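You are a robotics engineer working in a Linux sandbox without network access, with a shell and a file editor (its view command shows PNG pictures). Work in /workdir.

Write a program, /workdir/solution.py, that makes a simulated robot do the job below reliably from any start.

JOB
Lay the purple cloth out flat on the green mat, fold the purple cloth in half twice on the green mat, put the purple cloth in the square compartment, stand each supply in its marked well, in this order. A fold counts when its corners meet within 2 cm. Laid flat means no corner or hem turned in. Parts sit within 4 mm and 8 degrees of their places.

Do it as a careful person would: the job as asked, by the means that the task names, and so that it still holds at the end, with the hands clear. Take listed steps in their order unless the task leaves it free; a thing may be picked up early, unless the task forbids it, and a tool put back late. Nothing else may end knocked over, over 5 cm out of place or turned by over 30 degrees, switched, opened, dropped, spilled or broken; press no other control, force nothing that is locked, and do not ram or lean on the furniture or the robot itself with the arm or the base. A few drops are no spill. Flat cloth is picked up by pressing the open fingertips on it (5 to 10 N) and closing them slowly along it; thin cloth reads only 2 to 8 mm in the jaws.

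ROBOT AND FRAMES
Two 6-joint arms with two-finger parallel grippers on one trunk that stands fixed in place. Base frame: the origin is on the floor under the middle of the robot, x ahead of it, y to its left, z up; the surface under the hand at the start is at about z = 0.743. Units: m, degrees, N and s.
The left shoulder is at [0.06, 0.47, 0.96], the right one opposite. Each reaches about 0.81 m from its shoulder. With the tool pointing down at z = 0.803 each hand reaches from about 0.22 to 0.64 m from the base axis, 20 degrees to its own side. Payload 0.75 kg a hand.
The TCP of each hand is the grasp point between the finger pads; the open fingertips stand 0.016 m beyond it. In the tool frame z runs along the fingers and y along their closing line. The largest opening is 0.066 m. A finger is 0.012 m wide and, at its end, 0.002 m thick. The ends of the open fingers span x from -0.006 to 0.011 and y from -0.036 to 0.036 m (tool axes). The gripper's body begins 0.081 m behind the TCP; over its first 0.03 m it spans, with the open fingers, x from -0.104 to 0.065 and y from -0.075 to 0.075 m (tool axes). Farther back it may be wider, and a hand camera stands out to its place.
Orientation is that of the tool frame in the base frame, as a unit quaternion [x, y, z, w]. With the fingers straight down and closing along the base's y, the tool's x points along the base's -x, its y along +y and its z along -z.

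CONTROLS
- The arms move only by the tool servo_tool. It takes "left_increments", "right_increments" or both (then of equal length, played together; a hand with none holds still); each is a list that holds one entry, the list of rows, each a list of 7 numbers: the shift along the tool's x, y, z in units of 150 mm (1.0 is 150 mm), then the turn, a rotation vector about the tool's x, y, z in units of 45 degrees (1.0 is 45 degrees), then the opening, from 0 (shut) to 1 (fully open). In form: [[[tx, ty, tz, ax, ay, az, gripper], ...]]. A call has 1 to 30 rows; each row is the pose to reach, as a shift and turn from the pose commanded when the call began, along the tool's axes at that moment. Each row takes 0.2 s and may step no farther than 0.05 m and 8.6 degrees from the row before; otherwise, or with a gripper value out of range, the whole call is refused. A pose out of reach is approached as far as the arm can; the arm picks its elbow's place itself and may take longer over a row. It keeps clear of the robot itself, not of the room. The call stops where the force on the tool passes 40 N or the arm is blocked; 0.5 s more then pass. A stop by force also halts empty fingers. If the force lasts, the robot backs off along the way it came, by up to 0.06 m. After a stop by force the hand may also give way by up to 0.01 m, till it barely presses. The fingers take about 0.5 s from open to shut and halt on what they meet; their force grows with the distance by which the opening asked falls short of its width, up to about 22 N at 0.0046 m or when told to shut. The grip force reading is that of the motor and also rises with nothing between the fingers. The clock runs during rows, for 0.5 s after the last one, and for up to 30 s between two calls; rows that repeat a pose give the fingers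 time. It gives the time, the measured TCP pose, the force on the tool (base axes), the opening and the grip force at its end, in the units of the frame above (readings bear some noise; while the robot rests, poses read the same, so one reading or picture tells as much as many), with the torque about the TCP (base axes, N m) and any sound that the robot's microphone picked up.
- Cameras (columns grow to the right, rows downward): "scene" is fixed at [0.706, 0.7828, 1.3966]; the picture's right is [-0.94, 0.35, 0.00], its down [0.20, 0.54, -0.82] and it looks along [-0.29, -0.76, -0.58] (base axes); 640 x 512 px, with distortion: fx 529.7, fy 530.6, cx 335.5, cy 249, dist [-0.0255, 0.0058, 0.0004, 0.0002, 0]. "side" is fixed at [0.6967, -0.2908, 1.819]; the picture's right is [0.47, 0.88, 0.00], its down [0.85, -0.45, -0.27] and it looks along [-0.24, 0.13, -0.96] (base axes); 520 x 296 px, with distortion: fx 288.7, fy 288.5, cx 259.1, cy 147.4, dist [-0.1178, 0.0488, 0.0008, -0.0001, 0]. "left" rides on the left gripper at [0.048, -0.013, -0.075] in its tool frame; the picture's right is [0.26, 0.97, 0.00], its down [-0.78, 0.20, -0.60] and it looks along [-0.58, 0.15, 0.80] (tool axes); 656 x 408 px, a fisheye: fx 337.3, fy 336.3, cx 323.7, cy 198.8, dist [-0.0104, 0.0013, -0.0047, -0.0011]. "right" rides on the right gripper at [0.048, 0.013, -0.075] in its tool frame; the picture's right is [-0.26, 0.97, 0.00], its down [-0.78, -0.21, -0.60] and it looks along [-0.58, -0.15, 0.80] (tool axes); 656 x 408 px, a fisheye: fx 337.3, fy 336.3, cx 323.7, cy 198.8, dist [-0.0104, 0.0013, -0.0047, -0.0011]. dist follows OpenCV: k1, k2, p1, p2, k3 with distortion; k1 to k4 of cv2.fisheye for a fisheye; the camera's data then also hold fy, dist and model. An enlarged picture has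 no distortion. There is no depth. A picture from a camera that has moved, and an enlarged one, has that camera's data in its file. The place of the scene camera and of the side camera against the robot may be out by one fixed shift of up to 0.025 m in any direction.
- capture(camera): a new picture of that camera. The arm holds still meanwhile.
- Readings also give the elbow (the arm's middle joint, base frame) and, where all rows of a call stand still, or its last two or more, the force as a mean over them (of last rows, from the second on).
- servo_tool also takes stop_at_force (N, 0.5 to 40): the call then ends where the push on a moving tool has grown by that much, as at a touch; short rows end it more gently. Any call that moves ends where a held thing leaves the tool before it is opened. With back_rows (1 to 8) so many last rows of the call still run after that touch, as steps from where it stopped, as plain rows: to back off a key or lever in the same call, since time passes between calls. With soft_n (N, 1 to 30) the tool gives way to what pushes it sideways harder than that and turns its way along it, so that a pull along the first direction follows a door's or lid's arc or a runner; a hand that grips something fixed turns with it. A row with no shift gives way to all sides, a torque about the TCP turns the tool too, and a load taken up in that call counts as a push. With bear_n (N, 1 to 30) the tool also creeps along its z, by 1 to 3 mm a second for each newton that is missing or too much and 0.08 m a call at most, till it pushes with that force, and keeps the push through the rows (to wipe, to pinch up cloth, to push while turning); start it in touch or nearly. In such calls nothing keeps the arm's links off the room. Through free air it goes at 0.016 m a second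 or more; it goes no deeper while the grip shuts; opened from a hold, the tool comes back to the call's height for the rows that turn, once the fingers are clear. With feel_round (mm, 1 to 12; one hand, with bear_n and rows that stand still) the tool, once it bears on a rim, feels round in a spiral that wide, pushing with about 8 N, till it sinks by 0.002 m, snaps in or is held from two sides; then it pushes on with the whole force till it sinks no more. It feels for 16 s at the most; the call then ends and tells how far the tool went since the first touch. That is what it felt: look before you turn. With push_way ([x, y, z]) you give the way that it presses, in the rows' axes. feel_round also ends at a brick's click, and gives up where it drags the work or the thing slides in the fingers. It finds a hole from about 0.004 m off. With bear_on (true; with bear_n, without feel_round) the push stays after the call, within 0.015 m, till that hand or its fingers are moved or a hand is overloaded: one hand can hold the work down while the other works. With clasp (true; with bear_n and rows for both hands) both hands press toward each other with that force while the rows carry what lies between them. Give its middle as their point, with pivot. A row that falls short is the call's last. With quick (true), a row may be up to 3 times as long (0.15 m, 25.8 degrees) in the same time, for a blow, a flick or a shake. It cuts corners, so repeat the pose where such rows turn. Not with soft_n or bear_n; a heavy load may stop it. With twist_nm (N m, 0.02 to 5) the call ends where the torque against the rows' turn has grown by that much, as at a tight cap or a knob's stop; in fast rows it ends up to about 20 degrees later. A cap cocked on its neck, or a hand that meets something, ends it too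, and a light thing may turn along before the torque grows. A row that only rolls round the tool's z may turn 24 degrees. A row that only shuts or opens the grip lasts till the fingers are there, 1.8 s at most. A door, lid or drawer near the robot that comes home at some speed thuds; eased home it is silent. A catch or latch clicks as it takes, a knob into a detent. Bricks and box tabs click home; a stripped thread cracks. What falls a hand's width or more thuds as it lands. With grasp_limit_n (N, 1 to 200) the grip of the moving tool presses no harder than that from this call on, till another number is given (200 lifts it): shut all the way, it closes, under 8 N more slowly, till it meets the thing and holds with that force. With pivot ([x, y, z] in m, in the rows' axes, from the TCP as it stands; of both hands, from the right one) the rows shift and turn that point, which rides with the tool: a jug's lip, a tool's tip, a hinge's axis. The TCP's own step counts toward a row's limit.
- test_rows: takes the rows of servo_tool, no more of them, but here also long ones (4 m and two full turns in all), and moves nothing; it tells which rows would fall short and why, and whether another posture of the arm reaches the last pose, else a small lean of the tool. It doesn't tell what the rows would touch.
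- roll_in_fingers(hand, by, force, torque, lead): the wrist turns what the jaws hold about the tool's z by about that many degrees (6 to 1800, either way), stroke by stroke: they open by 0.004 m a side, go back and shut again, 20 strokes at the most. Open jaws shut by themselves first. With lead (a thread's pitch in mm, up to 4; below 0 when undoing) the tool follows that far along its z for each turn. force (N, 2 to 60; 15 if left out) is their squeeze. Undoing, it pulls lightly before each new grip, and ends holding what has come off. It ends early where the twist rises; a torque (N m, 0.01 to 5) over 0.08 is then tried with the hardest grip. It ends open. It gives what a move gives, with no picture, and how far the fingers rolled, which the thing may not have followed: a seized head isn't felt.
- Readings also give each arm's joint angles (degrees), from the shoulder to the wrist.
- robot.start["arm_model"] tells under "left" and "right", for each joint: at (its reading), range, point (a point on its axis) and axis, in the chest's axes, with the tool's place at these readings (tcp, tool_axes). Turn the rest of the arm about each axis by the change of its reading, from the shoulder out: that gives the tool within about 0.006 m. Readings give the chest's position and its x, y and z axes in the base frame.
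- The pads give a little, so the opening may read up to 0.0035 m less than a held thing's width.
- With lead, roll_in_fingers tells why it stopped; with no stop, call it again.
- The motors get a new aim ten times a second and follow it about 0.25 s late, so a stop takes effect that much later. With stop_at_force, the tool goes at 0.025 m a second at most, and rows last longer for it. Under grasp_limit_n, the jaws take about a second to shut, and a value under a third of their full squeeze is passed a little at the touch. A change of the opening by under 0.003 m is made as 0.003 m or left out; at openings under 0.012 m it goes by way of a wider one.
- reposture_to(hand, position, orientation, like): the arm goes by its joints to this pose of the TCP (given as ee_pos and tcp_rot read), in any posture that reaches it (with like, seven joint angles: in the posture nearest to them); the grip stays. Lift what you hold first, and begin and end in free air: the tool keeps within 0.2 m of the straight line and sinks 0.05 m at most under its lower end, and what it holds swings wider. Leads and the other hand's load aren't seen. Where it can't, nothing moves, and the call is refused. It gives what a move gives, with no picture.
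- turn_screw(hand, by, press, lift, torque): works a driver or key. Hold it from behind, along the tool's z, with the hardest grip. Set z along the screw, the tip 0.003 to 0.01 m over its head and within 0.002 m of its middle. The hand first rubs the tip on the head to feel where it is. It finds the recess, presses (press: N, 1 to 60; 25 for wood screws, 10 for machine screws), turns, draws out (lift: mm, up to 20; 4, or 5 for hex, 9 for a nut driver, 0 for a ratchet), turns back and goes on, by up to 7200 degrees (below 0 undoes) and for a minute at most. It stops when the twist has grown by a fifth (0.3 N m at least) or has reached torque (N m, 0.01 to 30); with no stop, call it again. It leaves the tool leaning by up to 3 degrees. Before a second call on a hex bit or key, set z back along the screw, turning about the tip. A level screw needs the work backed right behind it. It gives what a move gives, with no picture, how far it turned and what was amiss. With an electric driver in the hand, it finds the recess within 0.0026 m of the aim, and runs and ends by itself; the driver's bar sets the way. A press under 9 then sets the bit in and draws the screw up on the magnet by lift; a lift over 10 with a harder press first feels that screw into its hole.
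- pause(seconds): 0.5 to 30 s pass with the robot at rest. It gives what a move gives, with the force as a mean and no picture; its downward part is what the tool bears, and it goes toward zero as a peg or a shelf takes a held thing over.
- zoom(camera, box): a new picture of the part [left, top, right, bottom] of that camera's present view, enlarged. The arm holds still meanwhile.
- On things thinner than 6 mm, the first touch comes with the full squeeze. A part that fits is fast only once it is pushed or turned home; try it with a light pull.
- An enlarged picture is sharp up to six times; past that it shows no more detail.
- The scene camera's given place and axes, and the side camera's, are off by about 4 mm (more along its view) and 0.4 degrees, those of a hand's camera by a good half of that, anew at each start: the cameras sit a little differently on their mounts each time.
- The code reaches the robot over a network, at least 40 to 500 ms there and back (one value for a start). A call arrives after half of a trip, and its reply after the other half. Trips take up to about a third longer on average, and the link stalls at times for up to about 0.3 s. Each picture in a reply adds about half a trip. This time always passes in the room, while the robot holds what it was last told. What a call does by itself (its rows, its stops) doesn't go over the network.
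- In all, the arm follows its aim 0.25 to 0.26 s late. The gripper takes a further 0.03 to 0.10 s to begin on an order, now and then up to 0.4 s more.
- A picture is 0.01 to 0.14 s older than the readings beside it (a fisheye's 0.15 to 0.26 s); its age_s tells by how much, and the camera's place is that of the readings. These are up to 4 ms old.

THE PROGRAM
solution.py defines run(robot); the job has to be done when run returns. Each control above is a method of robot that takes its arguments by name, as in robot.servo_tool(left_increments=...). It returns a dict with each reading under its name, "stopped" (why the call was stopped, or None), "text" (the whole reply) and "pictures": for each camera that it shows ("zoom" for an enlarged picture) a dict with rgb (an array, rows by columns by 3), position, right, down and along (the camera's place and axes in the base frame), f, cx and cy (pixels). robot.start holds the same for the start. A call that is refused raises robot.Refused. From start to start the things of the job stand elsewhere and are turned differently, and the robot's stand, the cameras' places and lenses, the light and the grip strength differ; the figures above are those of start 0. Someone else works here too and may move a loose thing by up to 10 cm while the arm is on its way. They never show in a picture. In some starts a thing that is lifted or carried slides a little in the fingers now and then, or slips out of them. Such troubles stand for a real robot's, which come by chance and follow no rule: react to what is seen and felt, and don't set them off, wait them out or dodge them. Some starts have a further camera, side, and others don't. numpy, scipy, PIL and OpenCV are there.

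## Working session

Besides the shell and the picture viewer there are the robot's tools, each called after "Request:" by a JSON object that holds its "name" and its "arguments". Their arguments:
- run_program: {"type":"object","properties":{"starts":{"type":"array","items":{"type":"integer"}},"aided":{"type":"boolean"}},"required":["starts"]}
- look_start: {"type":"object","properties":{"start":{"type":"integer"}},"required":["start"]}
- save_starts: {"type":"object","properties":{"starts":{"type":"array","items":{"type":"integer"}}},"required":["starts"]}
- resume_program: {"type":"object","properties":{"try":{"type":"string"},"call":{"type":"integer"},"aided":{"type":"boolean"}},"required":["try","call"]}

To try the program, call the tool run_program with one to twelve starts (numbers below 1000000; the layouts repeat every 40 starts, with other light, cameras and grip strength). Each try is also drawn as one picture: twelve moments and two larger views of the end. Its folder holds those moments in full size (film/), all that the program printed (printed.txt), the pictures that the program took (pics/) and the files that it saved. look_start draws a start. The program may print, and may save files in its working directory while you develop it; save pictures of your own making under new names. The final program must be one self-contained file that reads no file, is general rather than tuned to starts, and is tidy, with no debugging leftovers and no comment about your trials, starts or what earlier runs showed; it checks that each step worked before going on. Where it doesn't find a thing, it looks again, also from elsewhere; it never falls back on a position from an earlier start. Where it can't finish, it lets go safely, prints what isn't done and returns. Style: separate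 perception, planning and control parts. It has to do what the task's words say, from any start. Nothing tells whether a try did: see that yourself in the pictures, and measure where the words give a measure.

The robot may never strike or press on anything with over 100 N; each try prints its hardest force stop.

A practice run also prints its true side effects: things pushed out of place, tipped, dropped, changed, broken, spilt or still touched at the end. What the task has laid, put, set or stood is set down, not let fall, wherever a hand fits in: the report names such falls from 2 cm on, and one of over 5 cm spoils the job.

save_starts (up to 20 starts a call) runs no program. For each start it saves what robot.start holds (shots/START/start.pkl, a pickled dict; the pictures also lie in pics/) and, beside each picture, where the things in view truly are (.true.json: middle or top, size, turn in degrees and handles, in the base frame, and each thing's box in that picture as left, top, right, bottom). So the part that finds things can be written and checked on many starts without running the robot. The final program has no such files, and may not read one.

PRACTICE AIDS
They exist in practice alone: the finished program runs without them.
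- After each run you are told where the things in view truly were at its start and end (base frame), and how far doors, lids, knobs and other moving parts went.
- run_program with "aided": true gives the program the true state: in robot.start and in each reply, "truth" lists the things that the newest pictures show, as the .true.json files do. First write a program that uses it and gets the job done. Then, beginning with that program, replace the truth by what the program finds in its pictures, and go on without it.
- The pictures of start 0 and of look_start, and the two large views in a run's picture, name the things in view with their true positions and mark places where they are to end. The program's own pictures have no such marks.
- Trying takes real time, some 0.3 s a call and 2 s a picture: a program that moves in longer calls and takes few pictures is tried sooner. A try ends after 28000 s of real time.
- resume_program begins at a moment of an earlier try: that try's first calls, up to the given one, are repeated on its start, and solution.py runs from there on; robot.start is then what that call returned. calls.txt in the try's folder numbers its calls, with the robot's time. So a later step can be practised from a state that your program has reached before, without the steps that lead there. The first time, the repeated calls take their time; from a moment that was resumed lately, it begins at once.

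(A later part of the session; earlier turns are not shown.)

```bash
cd /workdir/dev; cat src/75_cloth_moves.py src/77_cloth_steps.py
```

```text
# ======================================================================================
# Control: handling the cloth
# ======================================================================================

PRESS_FORCE = 10.0
GATHERED_GAP = {1: 0.008, 4: 0.016}
CLOSING_SHIFT = {1: 0.003, 4: -0.004}
TAUT_FORCE = 3.5
LEVEL_TOLERANCE = 0.00025
PINCH_OPENING = 0.046
STACK_HEIGHT = 0.0045
PINCH_FORCE = {1: 8.0, 2: 15.0}


def survey(rig, centre, half=MAT_HALF + 0.04, hands=HANDS, z=MAT_Z + 0.002):
    """The cloth's silhouette round a place; without the overhead camera the hands' cameras help out."""
    views = [rig.look_at(camera, at_height(box_corners(centre, half), MAT_Z)) for camera in rig.fixed]
    if "side" not in rig.fixed:
        aside = 0.16 + 0.10 * (len(hands) - 1)
        rig.go({h: [rig.arms[h].reaching(centre + [-0.03, aside * SIDE[h], 0.36], -90 * SIDE[h])] for h in hands},
               opening=FULL_OPENING, rest=True)
        views += [rig.look(h) for h in hands]
    shape = Silhouette(views, centre, np.maximum(half, 0.32), z)
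    if not shape.found:
        raise Setback("the purple cloth was not found")
    return shape


def travel(rig, holds, **options):
    """Pass through a list of holds in free air."""
    holds = [reachable(rig.arms, hold) for hold in holds]
    rig.go({h: [hold[h] for hold in holds] for h in holds[0]}, **options)


def touch(rig, hold, force):
    """Come to rest just above the poses, then press both fingertips of each hand on the table."""
    rig.settle(reachable(rig.arms, moved(hold, UP * 0.012)), 0.002, 2)
    rig.follow({h: [shifted(t, UP * 0.004), nudge(rig.give(h, 0.7 * force), t[:3, 3]) @ t] for h, t in hold.items()})
    for _ in range(6):
        say("  step", [(round(float(rig.force(h)[2]), 1), round(float(rig.tips(h)[2, 1] - t[2, 1]) * 57.3, 1)) for h, t in hold.items()])  #D
        twists = {}
        for h, tips in hold.items():
            lack, slope = force - rig.force(h)[2], tips[2, 1] - rig.tips(h)[2, 1]
            twist = rig.give(h, 0.0 if -7 < lack < 1.5 else np.clip(0.8 * lack, -5, 7))
            if twist.any() or abs(slope) * rig.opening[h] > LEVEL_TOLERANCE:
                twists[h] = [twist + np.append(np.zeros(3), np.cross(tips[:3, 1], UP) * slope)]
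        if not twists:
            break
        rig.work(twists)
    say("  force", err(rig, hold), [rig.force(h).round(1) for h in hold], "level", [round(float(rig.tips(h)[2, 1]) * 57.3, 1) for h in hold])  #D


def stroke(rig, courses, widths):
    """Move the jaws through the widths while the pressing hands go through the matching poses."""
    rig.work({h: [twist_between(poses[0], t) for t in poses[1:]] for h, poses in courses.items()}, widths[1:])


def nip_edge(rig, nips, shape):
    """Check the cloth's edge from close by and nip it; gives the hold, or None if the cloth is no longer there."""
    bite, layers = max((nip.bite, nip.layers) for nip in nips.values())
    widths = np.linspace(bite + 0.008, GATHERED_GAP[layers], 7)
    hover = {h: astride(nip, widths[0], nip.step) for h, nip in nips.items()}
    travel(rig, [moved(hover, UP * 0.09), moved(hover, UP * 0.035)], opening=widths[0], rest=True)
    aimed = {}
    for h, nip in nips.items():
        view = rig.look(h)
        if not shape.agrees_with(view, nip.tips[:3, 3]):
            say("RES DISAGREE", h)  #D
            return None
        offset = edge_offset(view, nip.tips[:3, 3] + UP * 0.002 * nip.layers, nip.way)
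        say("  edge", h, offset and mm(offset))  #D
        aimed[h] = nip._replace(tips=shifted(nip.tips, nip.way * np.clip(offset or 0.0, -0.015, 0.015 / nip.layers ** 3)))
    courses = {h: [astride(nip, w, nip.step) for w in widths] for h, nip in aimed.items()}
    touch(rig, {h: poses[0] for h, poses in courses.items()}, PRESS_FORCE)
    heights = {h: rig.place(h)[2] for h in nips}
    stroke(rig, courses, widths)
    shifts = {h: nip.way * CLOSING_SHIFT[layers] + UP * min(heights[h] + 0.001 - rig.place(h)[2], 0.0) for h, nip in nips.items()}
    rig.work({h: [np.pad(shift, (0, 3)) - rig.give(h, PRESS_FORCE * ease) for ease in (0.3, 0.5, 0.5, 0.7)]
              for h, shift in shifts.items()}, [widths[-1], 0.0])
    return closed(aimed)


def release(rig, hold, outward, room=0.034):
    """Open the jaws with the inner fingers nearly still, then rise outward, which tips the flaps over."""
    rig.grip(hold, 0.009)
    course = ((0.15, 0.0), (0.3, 0.0), (0.44, 0.001), (0.62, 0.005), (0.82, 0.014), (1.0, 0.045))
    holds = [reachable(rig.arms, {h: shifted(t, outward[h] * room * out - t[:3, 2] * up) for h, t in hold.items()})
             for out, up in course]
    rig.follow({h: [step[h] for step in holds] for h in hold}, np.linspace(0.009, room, 4)[1:])


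def let_go(rig, hold, outward, opening=0.026):
    """Open the jaws while moving on just above the table, so that the flaps in them are laid outward."""
    holds = [reachable(rig.arms, moved(hold, outward * d)) for d in (0.004, 0.008, 0.013, 0.022, 0.036)]
    rig.follow({h: [step[h] for step in holds] for h in hold}, np.array([0.3, 0.6, 1.0]) * opening)


def put_back(rig, hold, nips):
    """Give up a hold where it was taken."""
    back = {h: shifted(t, UP * 0.007 - nips[h].way * 0.004) for h, t in hold.items()}
    travel(rig, [back], pace=0.02)
    release(rig, back, {h: -nips[h].way for h in hold})


def pick_up(rig, nips, shape, least_gap=EMPTY_GAP):
    """A hold with cloth in every hand, which is lifted a little; or else None, with the hands parked."""
    hold = nips and nip_edge(rig, nips, shape)
    if not hold:
        park(rig)
        return None
    travel(rig, [moved(hold, UP * 0.04)], opening=0.0, pace=0.014)
    nipped(rig, nips)  #D
    if all(rig.gap(h) > least_gap for h in hold):
        return hold
    put_back(rig, hold, nips)
    park(rig)
    return None


def sweep(rig, spots, beyond=0.012):
    """Pin the cloth inside each spot with one fingertip and stroke it flat with the other."""
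    for nips in sweep_turns(rig.arms, spots):
        widths = np.linspace(0.003, min(max(nip.bite for nip in nips.values()) + beyond, 0.064), 8)
        rises = np.minimum(widths / 20, 0.001)
        courses = {h: [shifted(astride(nip, w, -rise), UP * rise / 2) for w, rise in zip(widths, rises)]
                   for h, nip in nips.items()}
        first, last = ({h: poses[k] for h, poses in courses.items()} for k in (0, -1))
        travel(rig, [moved(first, UP * 0.08), moved(first, UP * 0.012)], opening=widths[0], rest=True)
        touch(rig, first, 7.0)
        stroke(rig, courses, widths)
        park(rig, list(nips))


def tension(rig):
    line = unit(rig.place("left") - rig.place("right"))
    return line @ (rig.force("right") - rig.force("left")) / 2


def stretch(rig, hold, widest=0.36):
    """Draw the hands apart until the cloth between them is just taut; gives the width gained."""
    extra = 0.0
    while tension(rig) < TAUT_FORCE and length(line_of(hold)) + extra < widest and holding(rig, hold):
        extra += 0.016
        travel(rig, [widened(hold, extra)])
    say("RES  taut", round(length(line_of(hold)) + extra, 3), round(tension(rig), 1), [rig.gap(h) for h in hold])  #D
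    return min(extra - np.clip(0.002 * (tension(rig) - 1.5), 0.0, 0.02), widest - length(line_of(hold)))


def trail(rig, hand, mat):
    """Let the cloth hang from one hand, then draw it along the mat so that its lowest corner trails."""
    arm, side = rig.arms[hand], SIDE[hand]
    near, far = max(mat[0] - 0.17, 0.27), min(mat[0] + 0.19, 0.63)
    places = [at_height(rig.place(hand), max(rig.place(hand)[2] - MAT_Z, 0.10)), at_height(mat, 0.46),
              [near, mat[1] - 0.02 - 0.17 * side, 0.48], [near + 0.05, mat[1] + 0.02 * side, 0.32],
              [far - 0.02, mat[1] + 0.17 * side, 0.035], [far, mat[1] + 0.18 * side, 0.008]]
    poses = [arm.reaching(np.add(place, UP * MAT_Z), -50 * side) for place in places]
    rig.go({hand: poses})
    let_go(rig, {hand: poses[-1]}, heading(35 * side))
    park(rig)


def spread(rig, hold, yaws, mat, aside, outward):
    """Let the cloth hang taut between the hands and draw it down on the mat, toward the robot or outward."""
    drop, way = CLOTH_SIDE - FLAP, heading(0.0 if outward else 180.0)
    last = work_centre(mat) + way * (CLOTH_SIDE / 2 - FLAP) + [0.0, aside, 0.006]
    places = way_over_edge(last, drop, mat) if outward else way_down(last, way, drop, min(drop + 0.11, FARTHEST_HANG - last[0]))
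    start, first = middle_of(hold) + UP * 0.08, places[0] + UP * 0.015
    extra = max(0.23 - length(line_of(hold)), 0.0)
    rise = [widened(squared_up(rig.arms, hold, yaws, start + share * (first - start) + UP * lift, share), share * extra)
            for share, lift in ((0.5, 0.12), (1.0, 0.0))]
    travel(rig, [moved(hold, UP * 0.08)] + rise)
    taut = widened(rise[-1], stretch(rig, rise[-1]))
    travel(rig, [moved(taut, place - first) for place in places])
    let_go(rig, moved(taut, last - first), way)
    park(rig)


def iron(rig, shape, centre):
    """Press on two corners with shut fingers and drag the open cloth to a place, which also smooths it."""
    corners, inset = shape.quadrangle(), 0.02
    away = -1.0 if shape.centre[0] > centre[0] - 0.002 else 1.0
    starts = {}
    for h, (own, opposite, other) in zip(HANDS, ((0, 3, 1), (1, 2, 0)) if away < 0 else ((3, 0, 2), (2, 1, 3))):
        inward = unit(corners[opposite] - corners[own])
        edge = shape.entry(corners[own] + inset * unit(corners[other] - corners[own]), inward)
        starts[h] = at_height(edge + 0.012 * inward, MAT_Z)
    x = np.mean([start[0] for start in starts.values()])
    x += away * max(away * (centre[0] - x) + CLOTH_SIDE / 2 - 0.01, 0.018)
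    width = max(length(starts["left"] - starts["right"]) + 0.002, CLOTH_SIDE - 2 * inset + 0.008)
    shifts = {h: np.array([x, centre[1] + SIDE[h] * width / 2, MAT_Z]) - starts[h] for h in HANDS}
    hold = {}
    for h, arm in rig.arms.items():
        for back in np.arange(0.0, 0.2, 0.005):
            place = starts[h] + shifts[h] + [-away * back, 0.0, 0.0]
            tips = arm.reaching(place, None if away > 0 else -10 * SIDE[h])
            hold[h] = shifted(tips, -shifts[h])
            if length(tips[:3, 3] - place) < 0.001:
                break
    hold = reachable(rig.arms, hold)
    travel(rig, [moved(hold, UP * 0.08), moved(hold, UP * 0.012)], opening=0.0, rest=True)
    touch(rig, hold, 5.0)
    rig.push({h: np.outer(np.linspace(0, 1, 7)[1:], shifts[h]) for h in HANDS})
    park(rig)


def shove(rig, ways, distance):
    """Move the pressing hands along their ways until together they have gone so far."""
    starts = {h: rig.place(h) for h in ways}
    for _ in range(4):
        missing = distance - sum((rig.place(h) - starts[h]) @ way for h, way in ways.items())
        say("  shove", mm(missing))  #D
        if missing < 0.001:
            break
        rig.push({h: np.outer([0.5, 1.0], way * (missing / len(ways) + 0.001)) for h, way in ways.items()})


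def square_up(rig, shape):
    """Press on the ends of the open cloth's shorter diagonal with shut fingers, and draw it out to its true length."""
    short, long = sorted(shape.quadrangle()[[[0, 2], [3, 1]]], key=lambda ends: length(ends[0] - ends[1]))
    line, gain = at_height(unit(short[0] - short[1]), 0.0), (length(long[0] - long[1]) - length(short[0] - short[1])) / 2
    hold = reachable(rig.arms, {h: rig.arms[h].reaching(at_height(end, MAT_Z) - SIDE[h] * line * 0.035)
                                for h, end in zip(HANDS, short)})
    travel(rig, [moved(hold, UP * 0.08), moved(hold, UP * 0.012)], opening=0.0, rest=True)
    touch(rig, hold, 5.0)
    shove(rig, {h: SIDE[h] * line for h in HANDS}, gain + 0.001)
    park(rig)


def draw_top_layer(rig, corners, top, shift, z):
    """Draw the top layer's corner outward with one fingertip, while the other one stops the layers under it."""
    way, grip = at_height(unit(shift), 0.0), top + 0.025 * unit(corners[1] - corners[0]) + 0.014 * unit(corners[3] - corners[0])
    inward = across(unit(corners[1] - corners[0]))
    span = (grip - corners[0]) @ inward / -(way[:2] @ inward) + 0.003
    options = [option for option in nip_options(rig.arms["right"], at_height(grip, z), way, span) if option[1].way @ way > 0.9]
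    if not options:
        raise Setback("the cloth is out of reach")
    widths = np.linspace(span, span - length(shift), 6).clip(0.008, FULL_OPENING)
    course = [shifted(astride(options[0][1], width, -STACK_HEIGHT), UP * STACK_HEIGHT / 2) for width in widths]
    hold = {"right": course[0]}
    travel(rig, [moved(hold, UP * 0.08), moved(hold, UP * 0.03)], opening=widths[0], rest=True)
    touch(rig, hold, 6.0)
    stroke(rig, {"right": course}, widths)
    stacked(rig, "drawn", at_height(unit(corners[3] - corners[0]), 0.0)); closeup(rig, middle_of(hold), "drawn", 0.05)  #D
    park(rig, ["right"])


def slide(rig, shape, goal, swing):
    """Press on the cloth's middle with the right hand's open fingers and slide it to a place, turning it."""
    course = sliding_course(rig.arms["right"], at_height(shape.centre, MAT_Z + 0.002), at_height(goal, MAT_Z + 0.002), swing)
    hold = {"right": course[0]}
    travel(rig, [moved(hold, UP * 0.08), moved(hold, UP * 0.04)], opening=0.06, rest=True)
    if shape.agrees_with(rig.look("right"), course[0][:3, 3], 0.12):
        touch(rig, hold, 8.0)
        sink = rig.lead("right", course[0])
        rig.follow({"right": [nudge(sink, tips[:3, 3]) @ tips for tips in course[1:]]})
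        say("RES slid", round(swing), rig.force("right").round(), mm(rig.place("right") - at_height(goal, MAT_Z)), round(float(rig.tips("right")[2, 1]) * 57.3, 1))  #D
    park(rig, ["right"])


def pinch(rig, hold, force):
    """Press the open fingertips on the cloth and close them along it, which raises a ridge between the jaws."""
    touch(rig, hold, force)
    rig.grip(hold, np.linspace(PINCH_OPENING - 0.004, 0.010, 10))
    rig.work({h: [-rig.give(h, force * ease) for ease in (0.3, 0.6, 1.0)] for h in hold}, 0.0)


def unpinch(rig, hold, force):
    """Smooth the ridge out again by opening the fingers on the cloth."""
    rig.work({h: [rig.give(h, force)] * 14 for h in hold}, np.linspace(0.0, 0.064, 14).clip(0.008))
    park(rig)


def hang_and_lay(rig, hold, flap, centre, mat):
    """Lift the cloth by the ends of its new crease until the halves hang together, and draw it onto the mat."""
    way, drop, swing = heading(0.0), CLOTH_SIDE / 2 - flap + 0.006, wrap(90 - bearing(line_of(hold)))
    crease = centre + way * (CLOTH_SIDE / 4 - flap)
    travel(rig, [rolled(rig.arms, moved(hold, UP * height), 0.0) for height in (0.015, 0.03, 0.05, 0.18)], pace=0.03)
    hanging(rig, hold)  #D
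    if not holding(rig, hold):
        raise Setback("the cloth slipped from the fingers")
    turning = [rolled(rig.arms, placed(hold, middle_of(hold) + UP * 0.18, part), 0.0)
               for part in np.linspace(0, swing, 2 + int(abs(swing) / 20))[1:]]
    course = [rolled(rig.arms, placed(hold, place, swing), -18.0) for place in way_over_edge(crease, drop, mat)]
    travel(rig, turning + course[:2], pace=0.03)
    travel(rig, course[2:], pace=0.02, rest=True)
    leaving = ((0.012, 0.002, 0.0), (0.02, 0.006, 0.002), (0.028, 0.012, 0.008), (0.034, 0.02, 0.02), (0.034, 0.03, 0.05))
    holds = [reachable(rig.arms, {h: shifted(t, UP * (up + width / 2 * abs(t[2, 1])) + way * out) for h, t in course[-1].items()})
             for width, out, up in leaving]
    rig.follow({h: [step[h] for step in holds] for h in hold}, [width for width, _, _ in leaving])
    park(rig)


def drag_into(rig, hold, compartment, flap):
    """Draw the folded cloth by its crease over the compartment's wall and lay it on the floor."""
    tips, way = hold["right"], -compartment[:3, 1]
    wall, end = (compartment[:3, 3] + way * reach for reach in (-COMPARTMENT_HALF, COMPARTMENT_HALF - flap - 0.016))
    places = [at_height(wall - way * 0.03, RIM_Z + 0.016), at_height(wall + way * 0.03, RIM_Z + 0.016),
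              end - way * 0.06 + UP * 0.016, end + UP * 0.01]
    holds = [{"right": pose(place, tips[:3, :3])} for place in places]
    travel(rig, holds, pace=0.02, rest=True)
    stacked(rig, "dragged", way)  #D
    release(rig, holds[-1], {"right": way}, 0.02)
    closeup(rig, compartment[:3, 3], "rel", 0.08)  #D
    sweep(rig, [(end + way * flap + UP * 0.003, -way, flap + 0.03)], beyond=-0.008)
# ======================================================================================
# Control: the cloth's steps of the job
# ======================================================================================


def lift_heap(rig, shape, bite):
    """Nip the heap beside the mat at a far-reaching tip with the left hand; gives the hold or None."""
    shape = survey(rig, at_height(shape.centre, MAT_Z), 0.22, ["left"], MAT_Z)
    angles = shape.angles(0.02)
    tips = sorted(shape.tips(), key=lambda k: angles[k] / 2000 + 0.3 * shape.outline[k, 1] - length(shape.outline[k] - shape.centre))
    nips = next(filter(None, (single_nip(rig.arms, shape, k, bite, ["left"], TABLE_Z) for k in tips)), None)
    draw(shape, closed(nips or {}), "heap")  #D
    return pick_up(rig, nips, shape)


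def lift_anywhere(rig, shape, bench):
    """Pinch the cloth up inside its outline; gives the hold or None."""
    hold = hauling_hold(rig.arms, shape, bench)
    draw(shape, hold, "haul")  #D
    travel(rig, [moved(hold, UP * 0.11), moved(hold, UP * 0.04)], opening=PINCH_OPENING, rest=True)
    pinch(rig, hold, PRESS_FORCE)
    travel(rig, [moved(hold, UP * 0.06)], pace=0.02)
    say("RES hauled", [rig.gap(h) for h in hold])  #D
    if holding(rig, hold):
        return hold
    park(rig)
    return None


def bring_to_mat(rig, bench):
    """Find the cloth and, unless it lies on the mat, fetch it there."""
    for count in range(9):
        shape = survey(rig, bench.mat + [0.05, 0.0, 0.0], np.array([0.30, 0.56]))
        if is_on_mat(shape.centre, bench.mat, -0.03):
            return
        if shape.centre[1] > bench.mat[1] + MAT_HALF[1] and count % 4 < 3:
            hold = lift_heap(rig, shape, NIP_BITE + 0.008 * (count % 4))
        else:
            hold = lift_anywhere(rig, shape, bench)
        for hand in hold or ():
            rig.go({hand: [rig.arms[hand].reaching(at_height(shape.centre + [0.02, -0.05 * SIDE[hand]], MAT_Z + 0.44))]})
            trail(rig, hand, bench.mat)
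    raise Setback("the cloth could not be brought onto the mat")


def smooth_out(rig, shape, mat, slack, held_corners):
    """Sweep and drag the open cloth in turn while that promises to get it flat; gives its last silhouette."""
    for count in range(4):
        draw(shape, {}, "smooth%d" % count, [s[0] for s in rough_spots(shape, () if count else held_corners)])  #D
        if count % 2 or (count and is_flat(shape, slack + 0.001)):
            iron(rig, shape, work_centre(mat))
        else:
            sweep(rig, rough_spots(shape, () if count else held_corners))
        shape = survey(rig, mat)
        say("RES   smoothed", count, mm(shape.faults()), mm(shape.sides()), "open", SPY.truth["purple cloth"]["lies_open"], mm(SPY.truth["purple cloth"]["top_z"] - MAT_Z), mm(ordered()[:, 2] - MAT_Z), "shear", mm(shear_of(shape.quadrangle())), mm(shear_of(ordered()[:, :2])))  #D
        tucked = shape.faults()[0].max() > (0.0135 if count else 0.018) + slack or (count and shape.sides().min() < 0.305)
        if (is_flat(shape, slack + 0.001 * bool(count)) and is_on_mat(shape.quadrangle(), mat)) or tucked:
            break
    for _ in range(2):
        if is_flat(shape, slack + 0.001) and abs(shear_of(shape.quadrangle())) > 0.005:
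            square_up(rig, shape)
            shape = survey(rig, mat)
            say("RES   shear", mm(shear_of(shape.quadrangle())), mm(shear_of(ordered()[:, :2])), mm(shape.faults()), mm(shape.sides()))  #D
    return shape


def unfold(rig, shape, bench, last, misses):
    """Pick the cloth up and lay it out anew, in another way after each two misses; gives the move made, or None."""
    plans = (plan for plan in unfolding_plans(rig.arms, shape, last, NIP_BITE + 0.008 * (misses % 2))
             if all(is_on_mat(nip.tips[:3, 3], bench.mat) for nip in plan[1].values()))
    kind, nips, yaws, aside = next(itertools.islice(plans, misses // 2, None), ("trail", None, None, 0.0))
    draw(shape, closed(nips or {}), kind)  #D
    if nips:
        hold = pick_up(rig, {h: clear_of_border(nip, bench.mat) for h, nip in nips.items()}, shape)
    else:
        hold = lift_anywhere(rig, shape, bench)
    if not hold:
        return None
    move = Move(kind, shape.area, kind == "hem" and shape.area > 0.8 * CLOTH_SIDE ** 2)
    if yaws:
        spread(rig, hold, yaws, bench.mat, aside, move.outward)
    else:
        trail(rig, *hold, bench.mat)
    return move


def lay_flat(rig, bench):
    """Unfold and smooth the cloth on the mat until it is seen to lie flat; gives its silhouette."""
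    last, misses, mat = Move("trail", 0.0, False), 0, bench.mat
    bring_to_mat(rig, bench)
    for count in range(24):
        shape, slack = survey(rig, mat), 0.0005 * max(count - 8, 0)
        report("RES %d after %s%s: area %.2f" % (count, last.kind, "+" * int(last.outward), shape.area / CLOTH_SIDE ** 2))  #D
        try:
            if is_open(shape) and not misses:
                shape = smooth_out(rig, shape, mat, slack, (2, 3) if last.outward else (0, 1))
                if is_flat(shape, slack + 0.001) and is_on_mat(shape.quadrangle(), mat, 0.006):
                    draw(shape, {}, "flat"); note_flat(); checkpoint(rig, "flat")  #D
                    return shape
            move = unfold(rig, shape, bench, last, misses)
            last, misses = (move, 0) if move else (last, misses + 1)
        except Setback as why:
            recover(rig, mat, why)
            misses += 2
    raise Setback("the cloth could not be laid flat")


def aimed_hold(rig, shape, ends, insets):
    """Hover over the ends of a crease to be and check them from close by; gives the hold, or None if they are gone."""
    hold = facing_hold(rig.arms, *ends, insets)
    say("RES tilts", [round(tilt_of(t[:3, 2])) for t in hold.values()], mm(middle_of(hold)))  #D
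    travel(rig, [moved(hold, UP * 0.09), moved(hold, UP * 0.03)], opening=PINCH_OPENING, rest=True)
    for h, end in zip(HANDS, ends):
        view, inward = rig.look(h), -SIDE[h] * unit(line_of(hold))
        if not shape.agrees_with(view, hold[h][:3, 3]):
            return None
        offset = edge_offset(view, at_height(end, MAT_Z + 0.001), inward)
        say("RES  edge", h, offset and mm(offset))  #D
        hold[h] = shifted(hold[h], inward * np.clip(offset or 0.0, -0.004, 0.006))
    return hold


def fold_in_half(rig, shape, mat, centre, layers):
    """Fold the open cloth across, or the folded one along the table's x, and lay it round `centre`."""
    for attempt in range(3):
        hold = aimed_hold(rig, shape, crease_ends(shape, layers), np.add(PINCH_INSETS[layers], 0.002 * attempt))
        if hold:
            force = PINCH_FORCE[layers] + 2 * attempt
            pinch(rig, hold, force)
            gathered(rig, hold, force, layers)  #D
            if holding(rig, hold):
                hang_and_lay(rig, widened(hold, 0.003), FLAP, centre + UP * (0.004 + 0.003 * layers), mat)
                return
            unpinch(rig, hold, force)
            stacked(rig, "unpinched", heading(0.0))  #D
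        else:
            park(rig)
        shape = survey(rig, mat)
    raise Setback("the cloth could not be pinched up for folding")


def even_up(rig, look, flat, z):
    """Draw out the top layer of the twice folded cloth while it lies short; gives the last silhouette from `look`."""
    shape = look()
    for _ in range(2):
        corners, top, match = shape.top_corner(flat)
        ways = unit(corners[[3, 1]] - corners[0])
        lag = ways @ (top - corners[0])
        say("RES seen", mm(lag), round(match, 2), mm(length(np.roll(corners, -1, 0) - corners)), mm(shape.faults())); stacked(rig, "evened", at_height(ways[0], 0.0)); closeup(rig, at_height(shape.centre, z), "even", 0.08); checkpoint(rig, "even")  #D
        if match < 0.65 or lag[0] < 0.01:
            break
        draw_top_layer(rig, corners, top, -lag.clip(-0.5 * lag[0], [1.0, 0.5 * lag[0]]) @ ways, z)
        shape = look()
    return shape


def fold_twice(rig, flat, mat, slack):
    """Fold the flat cloth to a quarter with its last crease facing away from the robot; gives its silhouette."""
    fold_in_half(rig, flat, mat, strip_centre(rig.arms, mat), 1)
    shape = survey(rig, mat)
    draw(shape, {}, "F1"); checkpoint(rig, "F1"); say("RES fold1", mm(shape.sides()), mm(shape.faults())); stacked(rig, "released", heading(0.0))  #D
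    if is_folded(shape, 2, slack):
        fold_in_half(rig, shape, mat, np.array([max(0.37, mat[0] - 0.10), mat[1] - 0.09, MAT_Z]), 2)
        shape = even_up(rig, lambda: survey(rig, mat), flat, MAT_Z)
        draw(shape, {}, "F2"); say("RES fold2", mm(shape.sides()), mm(shape.faults())); stacked(rig, "folded", heading(0.0))  #D
        if is_folded(shape, 4, slack):
            return shape
    raise Setback("the corners of a fold do not meet")


def line_up(rig, shape, flat, mat, compartment):
    """Slide the folded cloth in front of the compartment, with its last crease facing it; gives its silhouette."""
    goal = np.clip(carry(compartment, [0.0, 0.255, 0.0])[:2], mat[:2] - MAT_HALF + 0.1, mat[:2] + MAT_HALF - 0.1)
    facing = bearing(-compartment[:3, 1])
    for _ in range(6):
        swing = wrap(facing - skew_of(shape.top_corner(flat)[0]))
        say("RES left over", round(swing), mm(shape.centre - goal[:2]), mm(shape.sides())); draw(shape, {}, "slid")  #D
        if abs(swing) < 4 and (np.abs(shape.centre - goal) < [0.01, 0.025]).all():
            return shape
        slide(rig, shape, goal, np.clip(swing, -110.0, 110.0))
        shape = survey(rig, mat)
    raise Setback("the folded cloth could not be turned to the compartment")


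def stow_cloth(rig, shape, flat, bench, slack):
    """Draw the folded cloth into the compartment by its last crease, and see that it lies there folded."""
    for _ in range(5):
        bench.case = survey_case(rig, bench.mat)
        compartment = bench.case @ pose(COMPARTMENT)
        shape = line_up(rig, shape, flat, bench.mat, compartment)
        stacked(rig, "slid", heading(-90.0))  #D
        near, far = at_height(shape.quadrangle()[1:3], MAT_Z)
        options = nip_options(rig.arms["right"], (near + far) / 2, np.cross(UP, unit(far - near)), CREASE_BITE, layers=4)
        hold = pick_up(rig, options and {"right": options[0][1]}, shape, 0.0025)
        if hold:
            drag_into(rig, hold, compartment, 0.023)
            floor = compartment[:3, 3]
            shape = even_up(rig, lambda: survey(rig, floor, 0.16, ["right"], floor[2] + 0.004), flat, floor[2])
            overhang = np.abs(carry(np.linalg.inv(compartment), at_height(shape.outline, MAT_Z))[:, :2]).max() - COMPARTMENT_HALF
            draw(shape, {}, "box"); stacked(rig, "boxed", heading(-90.0)); checkpoint(rig, "box"); closeup(rig, compartment[:3, 3], "boxs", 0.08); say("RES box", mm(overhang), mm(shape.sides()), mm(shape.faults()))  #D
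            if overhang > 0.003 or not is_folded(shape, 4, slack + 0.004):
                raise Setback("the cloth does not lie folded in the compartment")
            return
        sweep(rig, [((near + far) / 2 + UP * 0.003, np.cross(UP, unit(far - near)), CREASE_BITE + 0.02)], beyond=-0.008)
        shape = survey(rig, bench.mat)
    raise Setback("the folded cloth could not be picked up")


def put_cloth_away(rig, bench):
    """Lay the cloth flat, fold it and stow it; whatever goes wrong is mended by starting over."""
    for attempt in range(8):
        slack = 0.002 * max(attempt - 2, 0)
        try:
            flat = lay_flat(rig, bench)
            return stow_cloth(rig, fold_twice(rig, flat, bench.mat, slack), flat, bench, slack)
        except Setback as why:
            recover(rig, bench.mat, why)
    raise Setback("the cloth is not folded and in its compartment")
```

```bash
cd /workdir/dev; cat src/50_cloth_plan.py; cat r1.py r2.py r3.py; cat src/90_main.py
```

```text
# ======================================================================================
# Planning: holds on the cloth and the ways to lay it
# ======================================================================================
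# A hold is a dict from hand to fingertip pose.
#
# In a nip one fingertip presses on the cloth `bite` inside its edge, and the other sweeps up to it along
# `way`: the hem then stands up flat between the jaws. `tips` is the level pose with the tips on the edge.
# A sweep is the reverse: the inner fingertip pins the cloth while the other one strokes it flat up to the edge.
Nip = collections.namedtuple("Nip", "tips way bite layers step")

# A move to unfold the cloth: its kind ("trail" by one tip, "hem" by two corners, or "skew" by a corner and an edge),
# the area that the cloth covered before, and whether it is drawn down away from the robot.
Move = collections.namedtuple("Move", "kind area outward")

NIP_BITE = 0.022
CREASE_BITE = 0.031
FINGER_STEP = {1: 0.0009, 4: 0.003}
FLAP = 0.016
PINCH_INSETS = {1: (0.017, 0.017), 2: (0.02, 0.015)}
FARTHEST_HANG = 0.72


def work_centre(mat):
    """The place on the mat for the open cloth that both arms reach best."""
    return np.array([np.clip(0.46, mat[0] - 0.022, mat[0] + 0.026), mat[1] + 0.02, MAT_Z])


def is_on_mat(points, mat, margin=0.003):
    return (np.abs(points[..., :2] - mat[:2]) < MAT_HALF + margin).all()


def middle_of(hold):
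    return np.mean([tips[:3, 3] for tips in hold.values()], 0)


def line_of(hold):
    """From the right hand's fingertips to the left hand's."""
    return at_height(hold["left"][:3, 3] - hold["right"][:3, 3], 0.0)


def moved(hold, shift):
    return {h: shifted(tips, shift) for h, tips in hold.items()}


def placed(hold, middle, swing):
    """The hold moved to a new middle and turned by so many degrees."""
    move = nudge(np.append(middle - middle_of(hold), UP * math.radians(swing)), middle_of(hold))
    return {h: move @ tips for h, tips in hold.items()}


def widened(hold, extra):
    return {h: shifted(tips, SIDE[h] * unit(line_of(hold)) * extra / 2) for h, tips in hold.items()}


def reachable(arms, hold):
    """The poses in free air, leaning as the reach, the platform and the other hand demand."""
    poses = {}
    for h, tips in hold.items():
        found = arms[h].within_reach(tips, most=70.0)
        poses[h] = (arms[h].reaching(tips[:3, 3], yaw_and_lean(tips[:3, :3])[0]) if found is None
                    else arms[h].off_platform(found))
    if len(poses) == 2:
        near = min(poses, key=lambda h: poses[h][0, 3])
        for _ in range(12):
            if room_between(arms, poses) < HAND_ROOM:
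                poses[near] = swung(poses[near], bearing(-SIDE[near] * line_of(poses)), 2.0)
    return poses


def nip_options(arm, point, inward, bite=NIP_BITE, layers=1, least_tilt=0.0):
    """(cost, nip) for a point on the cloth's edge, the most upright and square to the edge first."""
    options, outward = [], arm.azimuth(point)
    for quarter, skew in itertools.product((90, -90), (0, 10, -10, 20, -20, 32, -32, 46, -46, 65, -65)):
        way, depth = heading(bearing(inward) + skew), bite / math.cos(math.radians(min(abs(skew), 40)))
        farthest = point + way * (depth if way @ heading(outward) > 0 else 0.3 * depth)
        tips = arm.level_pose(farthest if point[0] > 0.35 else point + 0.3 * depth * way, bearing(way) + quarter, least_tilt)
        if tips is not None:
            cost = (skew / 28) ** 2 + (tilt_of(tips[:3, 2]) / 30) ** 2 + abs(wrap(bearing(way) + quarter - outward)) / 600
            options.append((cost, Nip(pose(point, tips[:3, :3]), way, depth, layers, FINGER_STEP[layers])))
    return sorted(options, key=lambda option: option[0])


def astride(nip, opening, step):
    """The pose with the inner fingertip at the nip's bite and the outer one lower by `step`."""
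    roll = turn(np.cross(nip.way, UP) * step / max(opening, 0.01))
    return pose(nip.tips[:3, 3] + nip.way * (nip.bite - opening / 2), roll @ nip.tips[:3, :3])


def clear_of_border(nip, mat):
    """The nip with its outer finger kept from catching on the mat's edge."""
    return nip if is_on_mat(nip.tips[:3, 3] - 0.008 * nip.way, mat, -0.006) else nip._replace(step=-0.0003)


def closed(nips):
    """The hold in which the nips end."""
    return {h: shifted(nip.tips, nip.way * nip.bite) for h, nip in nips.items()}


def best_pair(arms, options):
    """The cheapest nips for both hands that keep them clear of each other; or None."""
    for pair in sorted(itertools.product(*options), key=lambda pair: pair[0][0] + pair[1][0]):
        nips = {h: nip for h, (_, nip) in zip(HANDS, pair)}
        if min(room_between(arms, hold) for hold in (closed(nips), {h: n.tips for h, n in nips.items()})) > HAND_ROOM:
            return nips
    return None


def edge_options(arm, shape, index, distance, bite, z=MAT_Z):
    """Nip options at that distance along the outline from one of its points."""
    inward = across(unit(shape.along(index, distance + 0.014) - shape.along(index, distance - 0.014)))
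    return nip_options(arm, at_height(shape.along(index, distance), z), inward, bite)


def single_nip(arms, shape, index, bite, hands=HANDS, z=MAT_Z):
    """The better hand's nip beside a tip of the outline; or None."""
    options = [(cost - 2 * SIDE[h] * shape.outline[index, 1], {h: nip}) for h in hands for sense in (1, -1)
               for cost, nip in edge_options(arms[h], shape, index, sense * bite, bite, z)[:1]]
    return min(options, key=lambda option: option[0])[1] if options else None


def double_nip(arms, shape, spots, bite):
    """Nips at two spots (a tip's index and a distance from it), and each hand's yaw for the taut edge; or None."""
    spots = sorted(spots, key=lambda spot: -shape.along(*spot)[1])
    runs = {h: bearing(shape.along(k, d + 0.02 * np.sign(d)) - shape.along(k, d - 0.014 * np.sign(d)))
            for h, (k, d) in zip(HANDS, spots)}
    nips = best_pair(arms, [edge_options(arms[h], shape, *spot, bite) for h, spot in zip(HANDS, spots)])
    if nips is None:
        return None
    return nips, {h: -90 * SIDE[h] * np.sign(-nip.tips[:3, 0] @ heading(runs[h])) for h, nip in nips.items()}


def likely_hems(shape):
    """(log odds, first, last) that the outline runs along one hem between two of its tips, the likeliest first."""
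    angles, found = shape.angles(0.016), []
    for pair in itertools.combinations(shape.tips(), 2):
        spots = shape.outline[list(pair)]
        chord, normal = length(spots[1] - spots[0]) / CLOTH_SIDE, across(unit(spots[1] - spots[0]))
        bulge, ends = min((np.abs((shape.stretch(*ends) - spots[0]) @ normal).max(), ends)
                          for ends in (pair, pair[::-1]))
        blunt = np.maximum(angles[list(pair)] - 95, 0).sum()
        found.append((24 * abs((shape.centre - spots[0]) @ normal) - 5 * bulge - 0.038 * blunt - 0.7
                      - 4 * max(0.93 - chord, 0) - 28 * max(chord - 1.02, 0.5 - chord, 0), *ends))
    return sorted(found, reverse=True)


def farthest_pair(shape):
    """Indices of the outline's two points farthest apart, the one nearer to the robot first."""
    apart = length(shape.outline[:, None] - shape.outline)
    return sorted(np.unravel_index(apart.argmax(), apart.shape), key=lambda k: shape.outline[k, 0])


def unfolding_moves(shape, previous, inset):
    """Two-handed holds worth trying on this silhouette after the previous move, the most promising first."""
    share, hems = shape.area / CLOTH_SIDE ** 2, likely_hems(shape)
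    if share > 0.65:
        def merit(odds, first, last):
            chord = shape.outline[last] - shape.outline[first]
            was_held = previous.kind == "hem" and unit(chord)[1] * (1 if previous.outward else -1) > 0.8
            return (0.3 * max(odds, 0.0) + 3 - 12 * max(0.98 - length(chord) / CLOTH_SIDE, 0) - was_held
                    - 0.5 * abs(unit(chord)[0]))
        hems = sorted(((merit(*hem), *hem[1:]) for hem in hems if hem[0] > -1.5), reverse=True)
    stuck = previous.kind == "hem" and shape.area < min(previous.area * 1.1, 0.65 * CLOTH_SIDE ** 2)
    moves = [("hem", [(first, inset), (last, -inset)]) for odds, first, last in hems if odds > -0.3 and not stuck]
    near, far = farthest_pair(shape)
    if previous.kind != "skew" and length(shape.outline[near] - shape.outline[far]) > 1.06 * CLOTH_SIDE:
        moves += [("skew", [(far, -sense * inset), (near, sense * 0.07)]) for sense in (1, -1)]
    if previous.kind == "skew":
        moves += [("hem", [(first, inset), (last, -inset)]) for odds, first, last in hems[:1] if odds > -1.0]
    return moves


def unfolding_plans(arms, shape, previous, bite):
    """(kind, nips, yaws, sideways shift of the hold over the cloth) of the moves within reach, the best first."""
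    for kind, spots in unfolding_moves(shape, previous, bite - 0.009):
        found = double_nip(arms, shape, spots, bite)
        if found:
            overhang = abs(max(spots, key=lambda spot: shape.along(*spot)[1])[1])
            yield kind, *found, 0.0 if kind == "hem" else -0.012 - 0.4 * overhang
    for index in farthest_pair(shape):
        nips = single_nip(arms, shape, index, bite)
        if nips:
            yield "trail", nips, None, 0.0


def squared_up(arms, hold, yaws, middle, share):
    """The hold moved to a new middle, and turned by that share toward lying along y with the given yaws."""
    poses = placed(hold, middle, share * wrap(90 - bearing(line_of(hold))))
    for h, tips in hold.items():
        outward = arms[h].azimuth(tips[:3, 3])
        yaw = outward + wrap(yaw_and_lean(tips[:3, :3])[0] - outward)
        poses[h] = pose(poses[h][:3, 3], tool_axes(yaw + share * (yaws[h] - yaw)))
    return poses


def way_down(last, way, drop, run):
    """Places from which cloth, hanging `drop` long, is drawn over the table along `way` and down to the last one."""
    knee = 0.82 * drop
    return [last + UP * height - way * back
            for back, height in ((run, drop + 0.025), (run - 0.02, drop), (min(knee + 0.02, run - 0.05), knee),
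                                 (0.04, 0.035), (0.0, 0.0))]


def way_over_edge(last, drop, mat):
    """Places from which hanging cloth is drawn up over the table's near edge, which strokes its corners straight.

    Where the robot's platform leaves no gap, the cloth is just drawn down on the table away from the robot.
    """
    edge = mat[0] - MAT_HALF[0] - MAT_MARGIN
    if edge < PLATFORM_FRONT + 0.03:
        return way_down(last, heading(0.0), drop, last[0] - PLATFORM_FRONT - 0.035)
    gap = max(edge - 0.05, PLATFORM_FRONT + 0.012)
    course = ((gap + 0.05, drop + 0.03), (gap, drop + 0.02), (gap, drop - 0.03), (edge + 0.1 * drop, drop - 0.05),
              (edge + 0.62 * drop, 0.52 * drop), (last[0] - 0.03, 0.038))
    return [np.array([x, last[1], MAT_Z + height]) for x, height in course] + [last]


def is_open(shape):
    """Whether the cloth lies so nearly square that smoothing may do the rest."""
    return shape.area > 0.85 * CLOTH_SIDE ** 2 and shape.sides().min() > 0.28 and shape.faults()[0].max() < 0.032


def is_flat(shape, slack=0.0):
    """Whether no corner or hem is turned in. A corner that merely curls up looks short too, but stays pointed."""
    blunt, wavy = shape.faults()
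    blunt += 0.3 * np.maximum(shape.tip_widths() - 0.02, 0.0)
    return shape.sides().min() > 0.324 - slack and blunt.max() < 0.0105 + slack and wavy.max() < 0.0065 + slack


def is_folded(shape, layers, slack):
    """Whether the outline is that of so many layers whose corners meet; layers that are askew enlarge it."""
    wanted = CLOTH_SIDE / np.array([2, 2, layers / 2, layers / 2])
    excess = np.sort(shape.sides()) - wanted
    return excess.min() > -0.008 - slack and excess.max() < 0.017 + slack and np.max(shape.faults()) < 0.016 + slack


def rough_spots(shape, held_corners=()):
    """(point, inward, bite) of the sweeps that lay out turned or raised corners and hems."""
    corners, (blunt, wavy), sides = shape.quadrangle(), shape.faults(), shape.sides()
    spots = []
    for k, corner in enumerate(corners):
        if k in held_corners or blunt[k] > 0.0065 or (not held_corners and min(sides[k - 1], sides[k]) < 0.325):
            spots.append((corner, unit(corners.mean(0) - corner), blunt[k]))
        hem = np.linspace(corner, corners[(k + 1) % 4], 40)[4:-4]
        missing = -shape.depth(hem)
        if missing.max() > 0.005 + 0.003 * bool(held_corners):
            spots.append((hem[missing.argmax()], across(unit(hem[-1] - hem[0])), missing.max()))
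    return [(at_height(point, MAT_Z), inward, np.clip(2 * missing + 0.022, 0.045, 0.075)) for point, inward, missing in spots]


def sweep_turns(arms, spots):
    """The nips for sweeping the spots, for both hands at once where they have room."""
    queues = {h: [] for h in HANDS}
    for point, inward, bite in spots:
        options = {h: nip_options(arms[h], point, inward, bite) for h in HANDS}
        able = [h for h in HANDS if options[h]]
        if able:
            hand = min(able, key=lambda h: options[h][0][0] - 2 * SIDE[h] * point[1])
            queues[hand].append(options[hand])
    turns = []
    for pair in itertools.zip_longest(*queues.values()):
        both = all(pair) and best_pair(arms, [options[:4] for options in pair])
        turns += [both] if both else [{h: options[0][1]} for h, options in zip(HANDS, pair) if options]
    return turns


def crease_ends(shape, layers):
    """The ends of the next crease, for the left and the right hand."""
    corners = np.roll(shape.quadrangle(), 1 - layers, 0)
    return (corners[:2] + corners[:1:-1]) / 2


def facing_hold(arms, left, right, insets):
    """The hold inside the ends of a line on the mat, with the jaws closing across it, as upright as can be."""
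    line = at_height(unit(left - right), 0.0)
    for tilts in sorted(itertools.product(range(0, 43, 2), range(-10, 43, 2)), key=lambda pair: pair[0] ** 2 + 3 * pair[1] ** 2):
        hold = {h: pose(at_height(end, MAT_Z) - SIDE[h] * line * inset, tool_axes(bearing(-line), SIDE[h] * tilt))
                for h, end, inset, tilt in zip(HANDS, (left, right), insets, tilts)}
        if room_between(arms, hold) > HAND_ROOM + 0.005 and all(arms[h].manages(hold[h]) for h in HANDS):
            return hold
    raise Setback("the cloth is out of reach")


def facing_nips(arms, shape, bite):
    """Nips at both ends of the folded cloth's right side."""
    ends = at_height(shape.quadrangle()[1:3], MAT_Z)
    inward = np.cross(UP, unit(ends[1] - ends[0]))
    hold = facing_hold(arms, *(ends + inward * bite / 2), (0.018, 0.018))
    return {h: Nip(shifted(tips, -inward * bite / 2), inward, bite, 4, FINGER_STEP[4]) for h, tips in hold.items()}


def strip_centre(arms, mat):
    """The place for the once folded cloth where the hands best reach the middles of its near and far edges."""
    def margin(centre):
        near, far = (pose(centre + [x, 0.0, 0.0], tool_axes(0.0, tilt)) for x, tilt in ((-0.074, 24.0), (0.069, 2.0)))
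        return min(arms["left"].slack(arms["left"].wrist(near)), arms["right"].slack(arms["right"].wrist(far)),
                   arms["left"].room_from_platform(near) - PLATFORM_ROOM)

    return max((mat + [x, y, 0.0] for x in np.arange(-0.10, 0.05, 0.01) for y in np.arange(-0.04, 0.041, 0.01)), key=margin)


def rolled(arms, hold, degrees):
    """The hold with the fingertips swung away from the robot by so much, or by as much more as the reach demands."""
    for angle in np.arange(degrees, 61.0, 2.0):
        poses = {h: swung(tips, 0.0, angle) for h, tips in hold.items()}
        if all(arms[h].slack(arms[h].wrist(tips)) >= -0.002 for h, tips in poses.items()):
            break
    return poses


def sliding_course(arm, start, goal, swing):
    """Poses with level fingertips that go from start to goal and turn by so many degrees, leaning the least."""
    yaw, shares = arm.azimuth((start + goal) / 2) - swing / 2, np.linspace(0, 1, 8 + int(abs(swing) / 5))
    for tilt in range(0, 43, 3):
        course = [pose(start + share * (goal - start), tool_axes(yaw + share * swing, tilt)) for share in shares]
        if all(map(arm.manages, course)):
            return course
    raise Setback("the cloth is out of reach")


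def hauling_hold(arms, shape, bench):
    """A hold for pinching the cloth wherever it lies: deep inside its outline and on even ground."""
    places = shape.grid.xy[::5, ::5].reshape(-1, 2)
    for place in places[np.argsort(-shape.depth(places))[:(shape.depth(places) > 0.02).sum()]]:
        hand, ground = HANDS[int(place[1] < bench.mat[1])], bench.ground(Grid(place, 0.045, 0.005).xy)
        tips = arms[hand].level_pose(at_height(place, ground.max()), arms[hand].azimuth(place)) if np.ptp(ground) < 0.004 else None
        if tips is not None:
            return {hand: tips}
    raise Setback("the cloth is out of reach")


def shear_of(corners):
    """How far the opposite edges of a nearly square quadrangle are shifted against each other."""
    return (length(corners[0] - corners[2]) - length(corners[1] - corners[3])) / math.sqrt(2)


def skew_of(corners):
    """By how many degrees a quadrangle is turned from lying square with the table."""
    return bearing(corners[2] + corners[3] - corners[0] - corners[1] - across(corners[0] + corners[3] - corners[1] - corners[2]))
DEADLINE = 900
def state(rig, hold, tag, pic=False):
    if pic: closeup(rig, middle_of({h: rig.tips(h) for h in hold}) - UP * 0.05, tag, 0.11)
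    else: rig.robot.capture(camera=rig.fixed[-1])
    line = unit(rig.place("left") - rig.place("right")); side = unit(np.cross(line, UP)); A = np.array([side, line, np.cross(side, line)]).T
    say("RES", tag, [round(rig.gap(h) * 1000, 1) for h in hold], "d", mm(length(rig.place("left") - rig.place("right"))), "z", mm([rig.place(h)[2] - MAT_Z for h in hold]), "T", round(tension(rig)),
        mm((true_corners()[VARIANT["order"]] - np.mean([rig.place(h) for h in hold], 0)) @ A))
def strip_order():
    cs = true_corners(); right = np.argsort(cs[:, 1])[:2]; left = np.argsort(cs[:, 1])[2:]
    a = right[cs[right, 2].argmax()]; b = right[right != a][0]
    d = [k for k in left if (k - a) % 2][0]; c = left[left != d][0]
    VARIANT["order"] = [a, b, c, d]
def finish_lay(rig, course, hold):
    way = heading(0.0)
    leaving = ((0.012, 0.002, 0.0), (0.02, 0.006, 0.002), (0.028, 0.012, 0.008), (0.034, 0.02, 0.02), (0.034, 0.03, 0.05))
    holds = [reachable(rig.arms, {h: shifted(t, UP * (up + width / 2 * abs(t[2, 1])) + way * out) for h, t in course[-1].items()})
             for width, out, up in leaving]
    rig.follow({h: [step[h] for step in holds] for h in hold}, [width for width, _, _ in leaving])
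    park(rig)
def peek(rig, tag):
    v = rig.first_view("left"); p = v.project(rig.place("left")[None] * 0 + carry(v.pose @ np.linalg.inv(v.nominal) @ rig.frame @ pose(SPY.start["left_ee_pos"], Rotation.from_quat(SPY.start["left_tcp_rot"]).as_matrix()), TIP + [0.008, 0, 0]))[0]
    keep(rig.develop("left", rig.robot.zoom(camera="left", box=[int(p[0] - 120), max(int(p[1] - 75), 0), int(p[0] + 120), int(p[1] + 75)])["pictures"]["zoom"]), tag)
def draw_out(rig, shape):
    q = at_height(shape.quadrangle(), MAT_Z); ends = (0.6 * q[0] + 0.4 * q[3], 0.6 * q[1] + 0.4 * q[2]); line = unit(ends[0] - ends[1])
    hold = facing_hold(rig.arms, *ends, (0.035, 0.035))
    travel(rig, [moved(hold, UP * 0.08), moved(hold, UP * 0.02)], opening=0.06, rest=True)
    touch(rig, hold, 5.0)
    shove(rig, {h: SIDE[h] * line for h in HANDS}, CLOTH_SIDE + 0.016 - length(ends[0] - ends[1]))
    say("RES drawn out T", round(tension(rig)))
    park(rig)
def run_number(): return int(re.findall(r"(\d+)_start", os.getcwd())[-1])
def hump(rig, shape, span, gather):
    q = at_height(shape.quadrangle(), MAT_Z); ends = (0.55 * q[0] + 0.45 * q[3], 0.55 * q[1] + 0.45 * q[2]); line = unit(ends[0] - ends[1]); mid = (ends[0] + ends[1]) / 2
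    last = facing_hold(rig.arms, mid + line * (span / 2 - gather), mid - line * (span / 2 - gather), (0, 0)); hold = widened(last, 2 * gather)
    say("RES hump tilts", [round(tilt_of(t[:3, 2])) for t in hold.values()])
    travel(rig, [moved(hold, UP * 0.08), moved(hold, UP * 0.02)], opening=0.064, rest=True)
    touch(rig, hold, 6.0)
    rig.push({h: np.outer(np.linspace(0, 1, 8)[1:], -SIDE[h] * line * (gather + 0.004)) for h in HANDS}); state(rig, hold, "humped"); closeup(rig, mid, "humped", 0.1)
    park(rig); stacked(rig, "hump", heading(0.0)); closeup(rig, mid, "hump", 0.1)
PEEK = False
def lags(rig, hold, tag):
    rig.robot.capture(camera=rig.fixed[-1])
    line = unit(at_height(rig.place("left") - rig.place("right"), 0)); A = np.array([np.cross(line, UP), line, UP]).T
    cs = (true_corners()[VARIANT["order"]] - np.mean([rig.place(h) for h in hold], 0)) @ A
    say("RES", tag, [round(rig.gap(h) * 1000, 1) for h in hold], "z", mm([rig.place(h)[2] - MAT_Z for h in hold]), "along", mm(cs[:, 0]), "lat", mm(cs[:, 1]), "up", mm(cs[:, 2]))
def rucked(rig, hold):
    lags(rig, hold, " pushed")
    if PEEK: peek(rig, "p"); closeup(rig, middle_of(hold), "p", 0.08)
def ruck_pinch(rig, shape, side, opening, force, grip):
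    global PINCH_OPENING
    say("RES TRIAL", mm([side, opening]), force, grip)
    PINCH_OPENING = opening
    try: hold = aimed_hold(rig, shape, crease_ends(shape, 2), PINCH_INSETS[2])
    finally: PINCH_OPENING = 0.046
    if not hold: park(rig); raise Setback("gone")
    lags(rig, hold, " before")
    if side: hold = ruck_up(rig, hold, side, opening, force)
    else: touch(rig, hold, force)
    if PEEK: peek(rig, "q")
    rig.grip(hold, np.linspace(opening - 0.004, 0.012 if side else 0.01, 8))
    if PEEK: peek(rig, "r")
    rig.work({h: [-rig.give(h, force * ease) for ease in (0.3, 0.6, 0.8, 1.0)] for h in hold}, 0.0, grasp_limit_n=grip)
    lags(rig, hold, " shut"); peek(rig, "s")
    return hold
def hanging(rig, hold):
    if length(line_of(hold)) < 0.2: lags(rig, hold, " hang")
# ======================================================================================
# The job
# ======================================================================================


def run(robot):
    rig, bench, cloth_stowed = Rig(robot), None, False
    try:
        park(rig)
        mat = locate_mat(rig)
        SPY.mat = mat  #D
        calibrate_arms(rig, mat)
        park(rig)
        checkpoint(rig, "cal"); say("RES cams", rig.fixed)  #D
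        bench = Bench(mat, survey_case(rig, mat))
        put_cloth_away(rig, bench)
        cloth_stowed = True
        stow_supplies(rig, bench)
    except (Setback, robot.Refused) as why:
        with contextlib.suppress(Setback, robot.Refused):
            recover(rig, bench and bench.mat, why)
    undone = ["purple cloth"] * (not cloth_stowed) + [supply.name for supply in (bench.waiting if bench else SUPPLIES)]
    print("Not put away: " + ", ".join(undone) + "." if undone else "The cloth and all supplies are in their places.")
```

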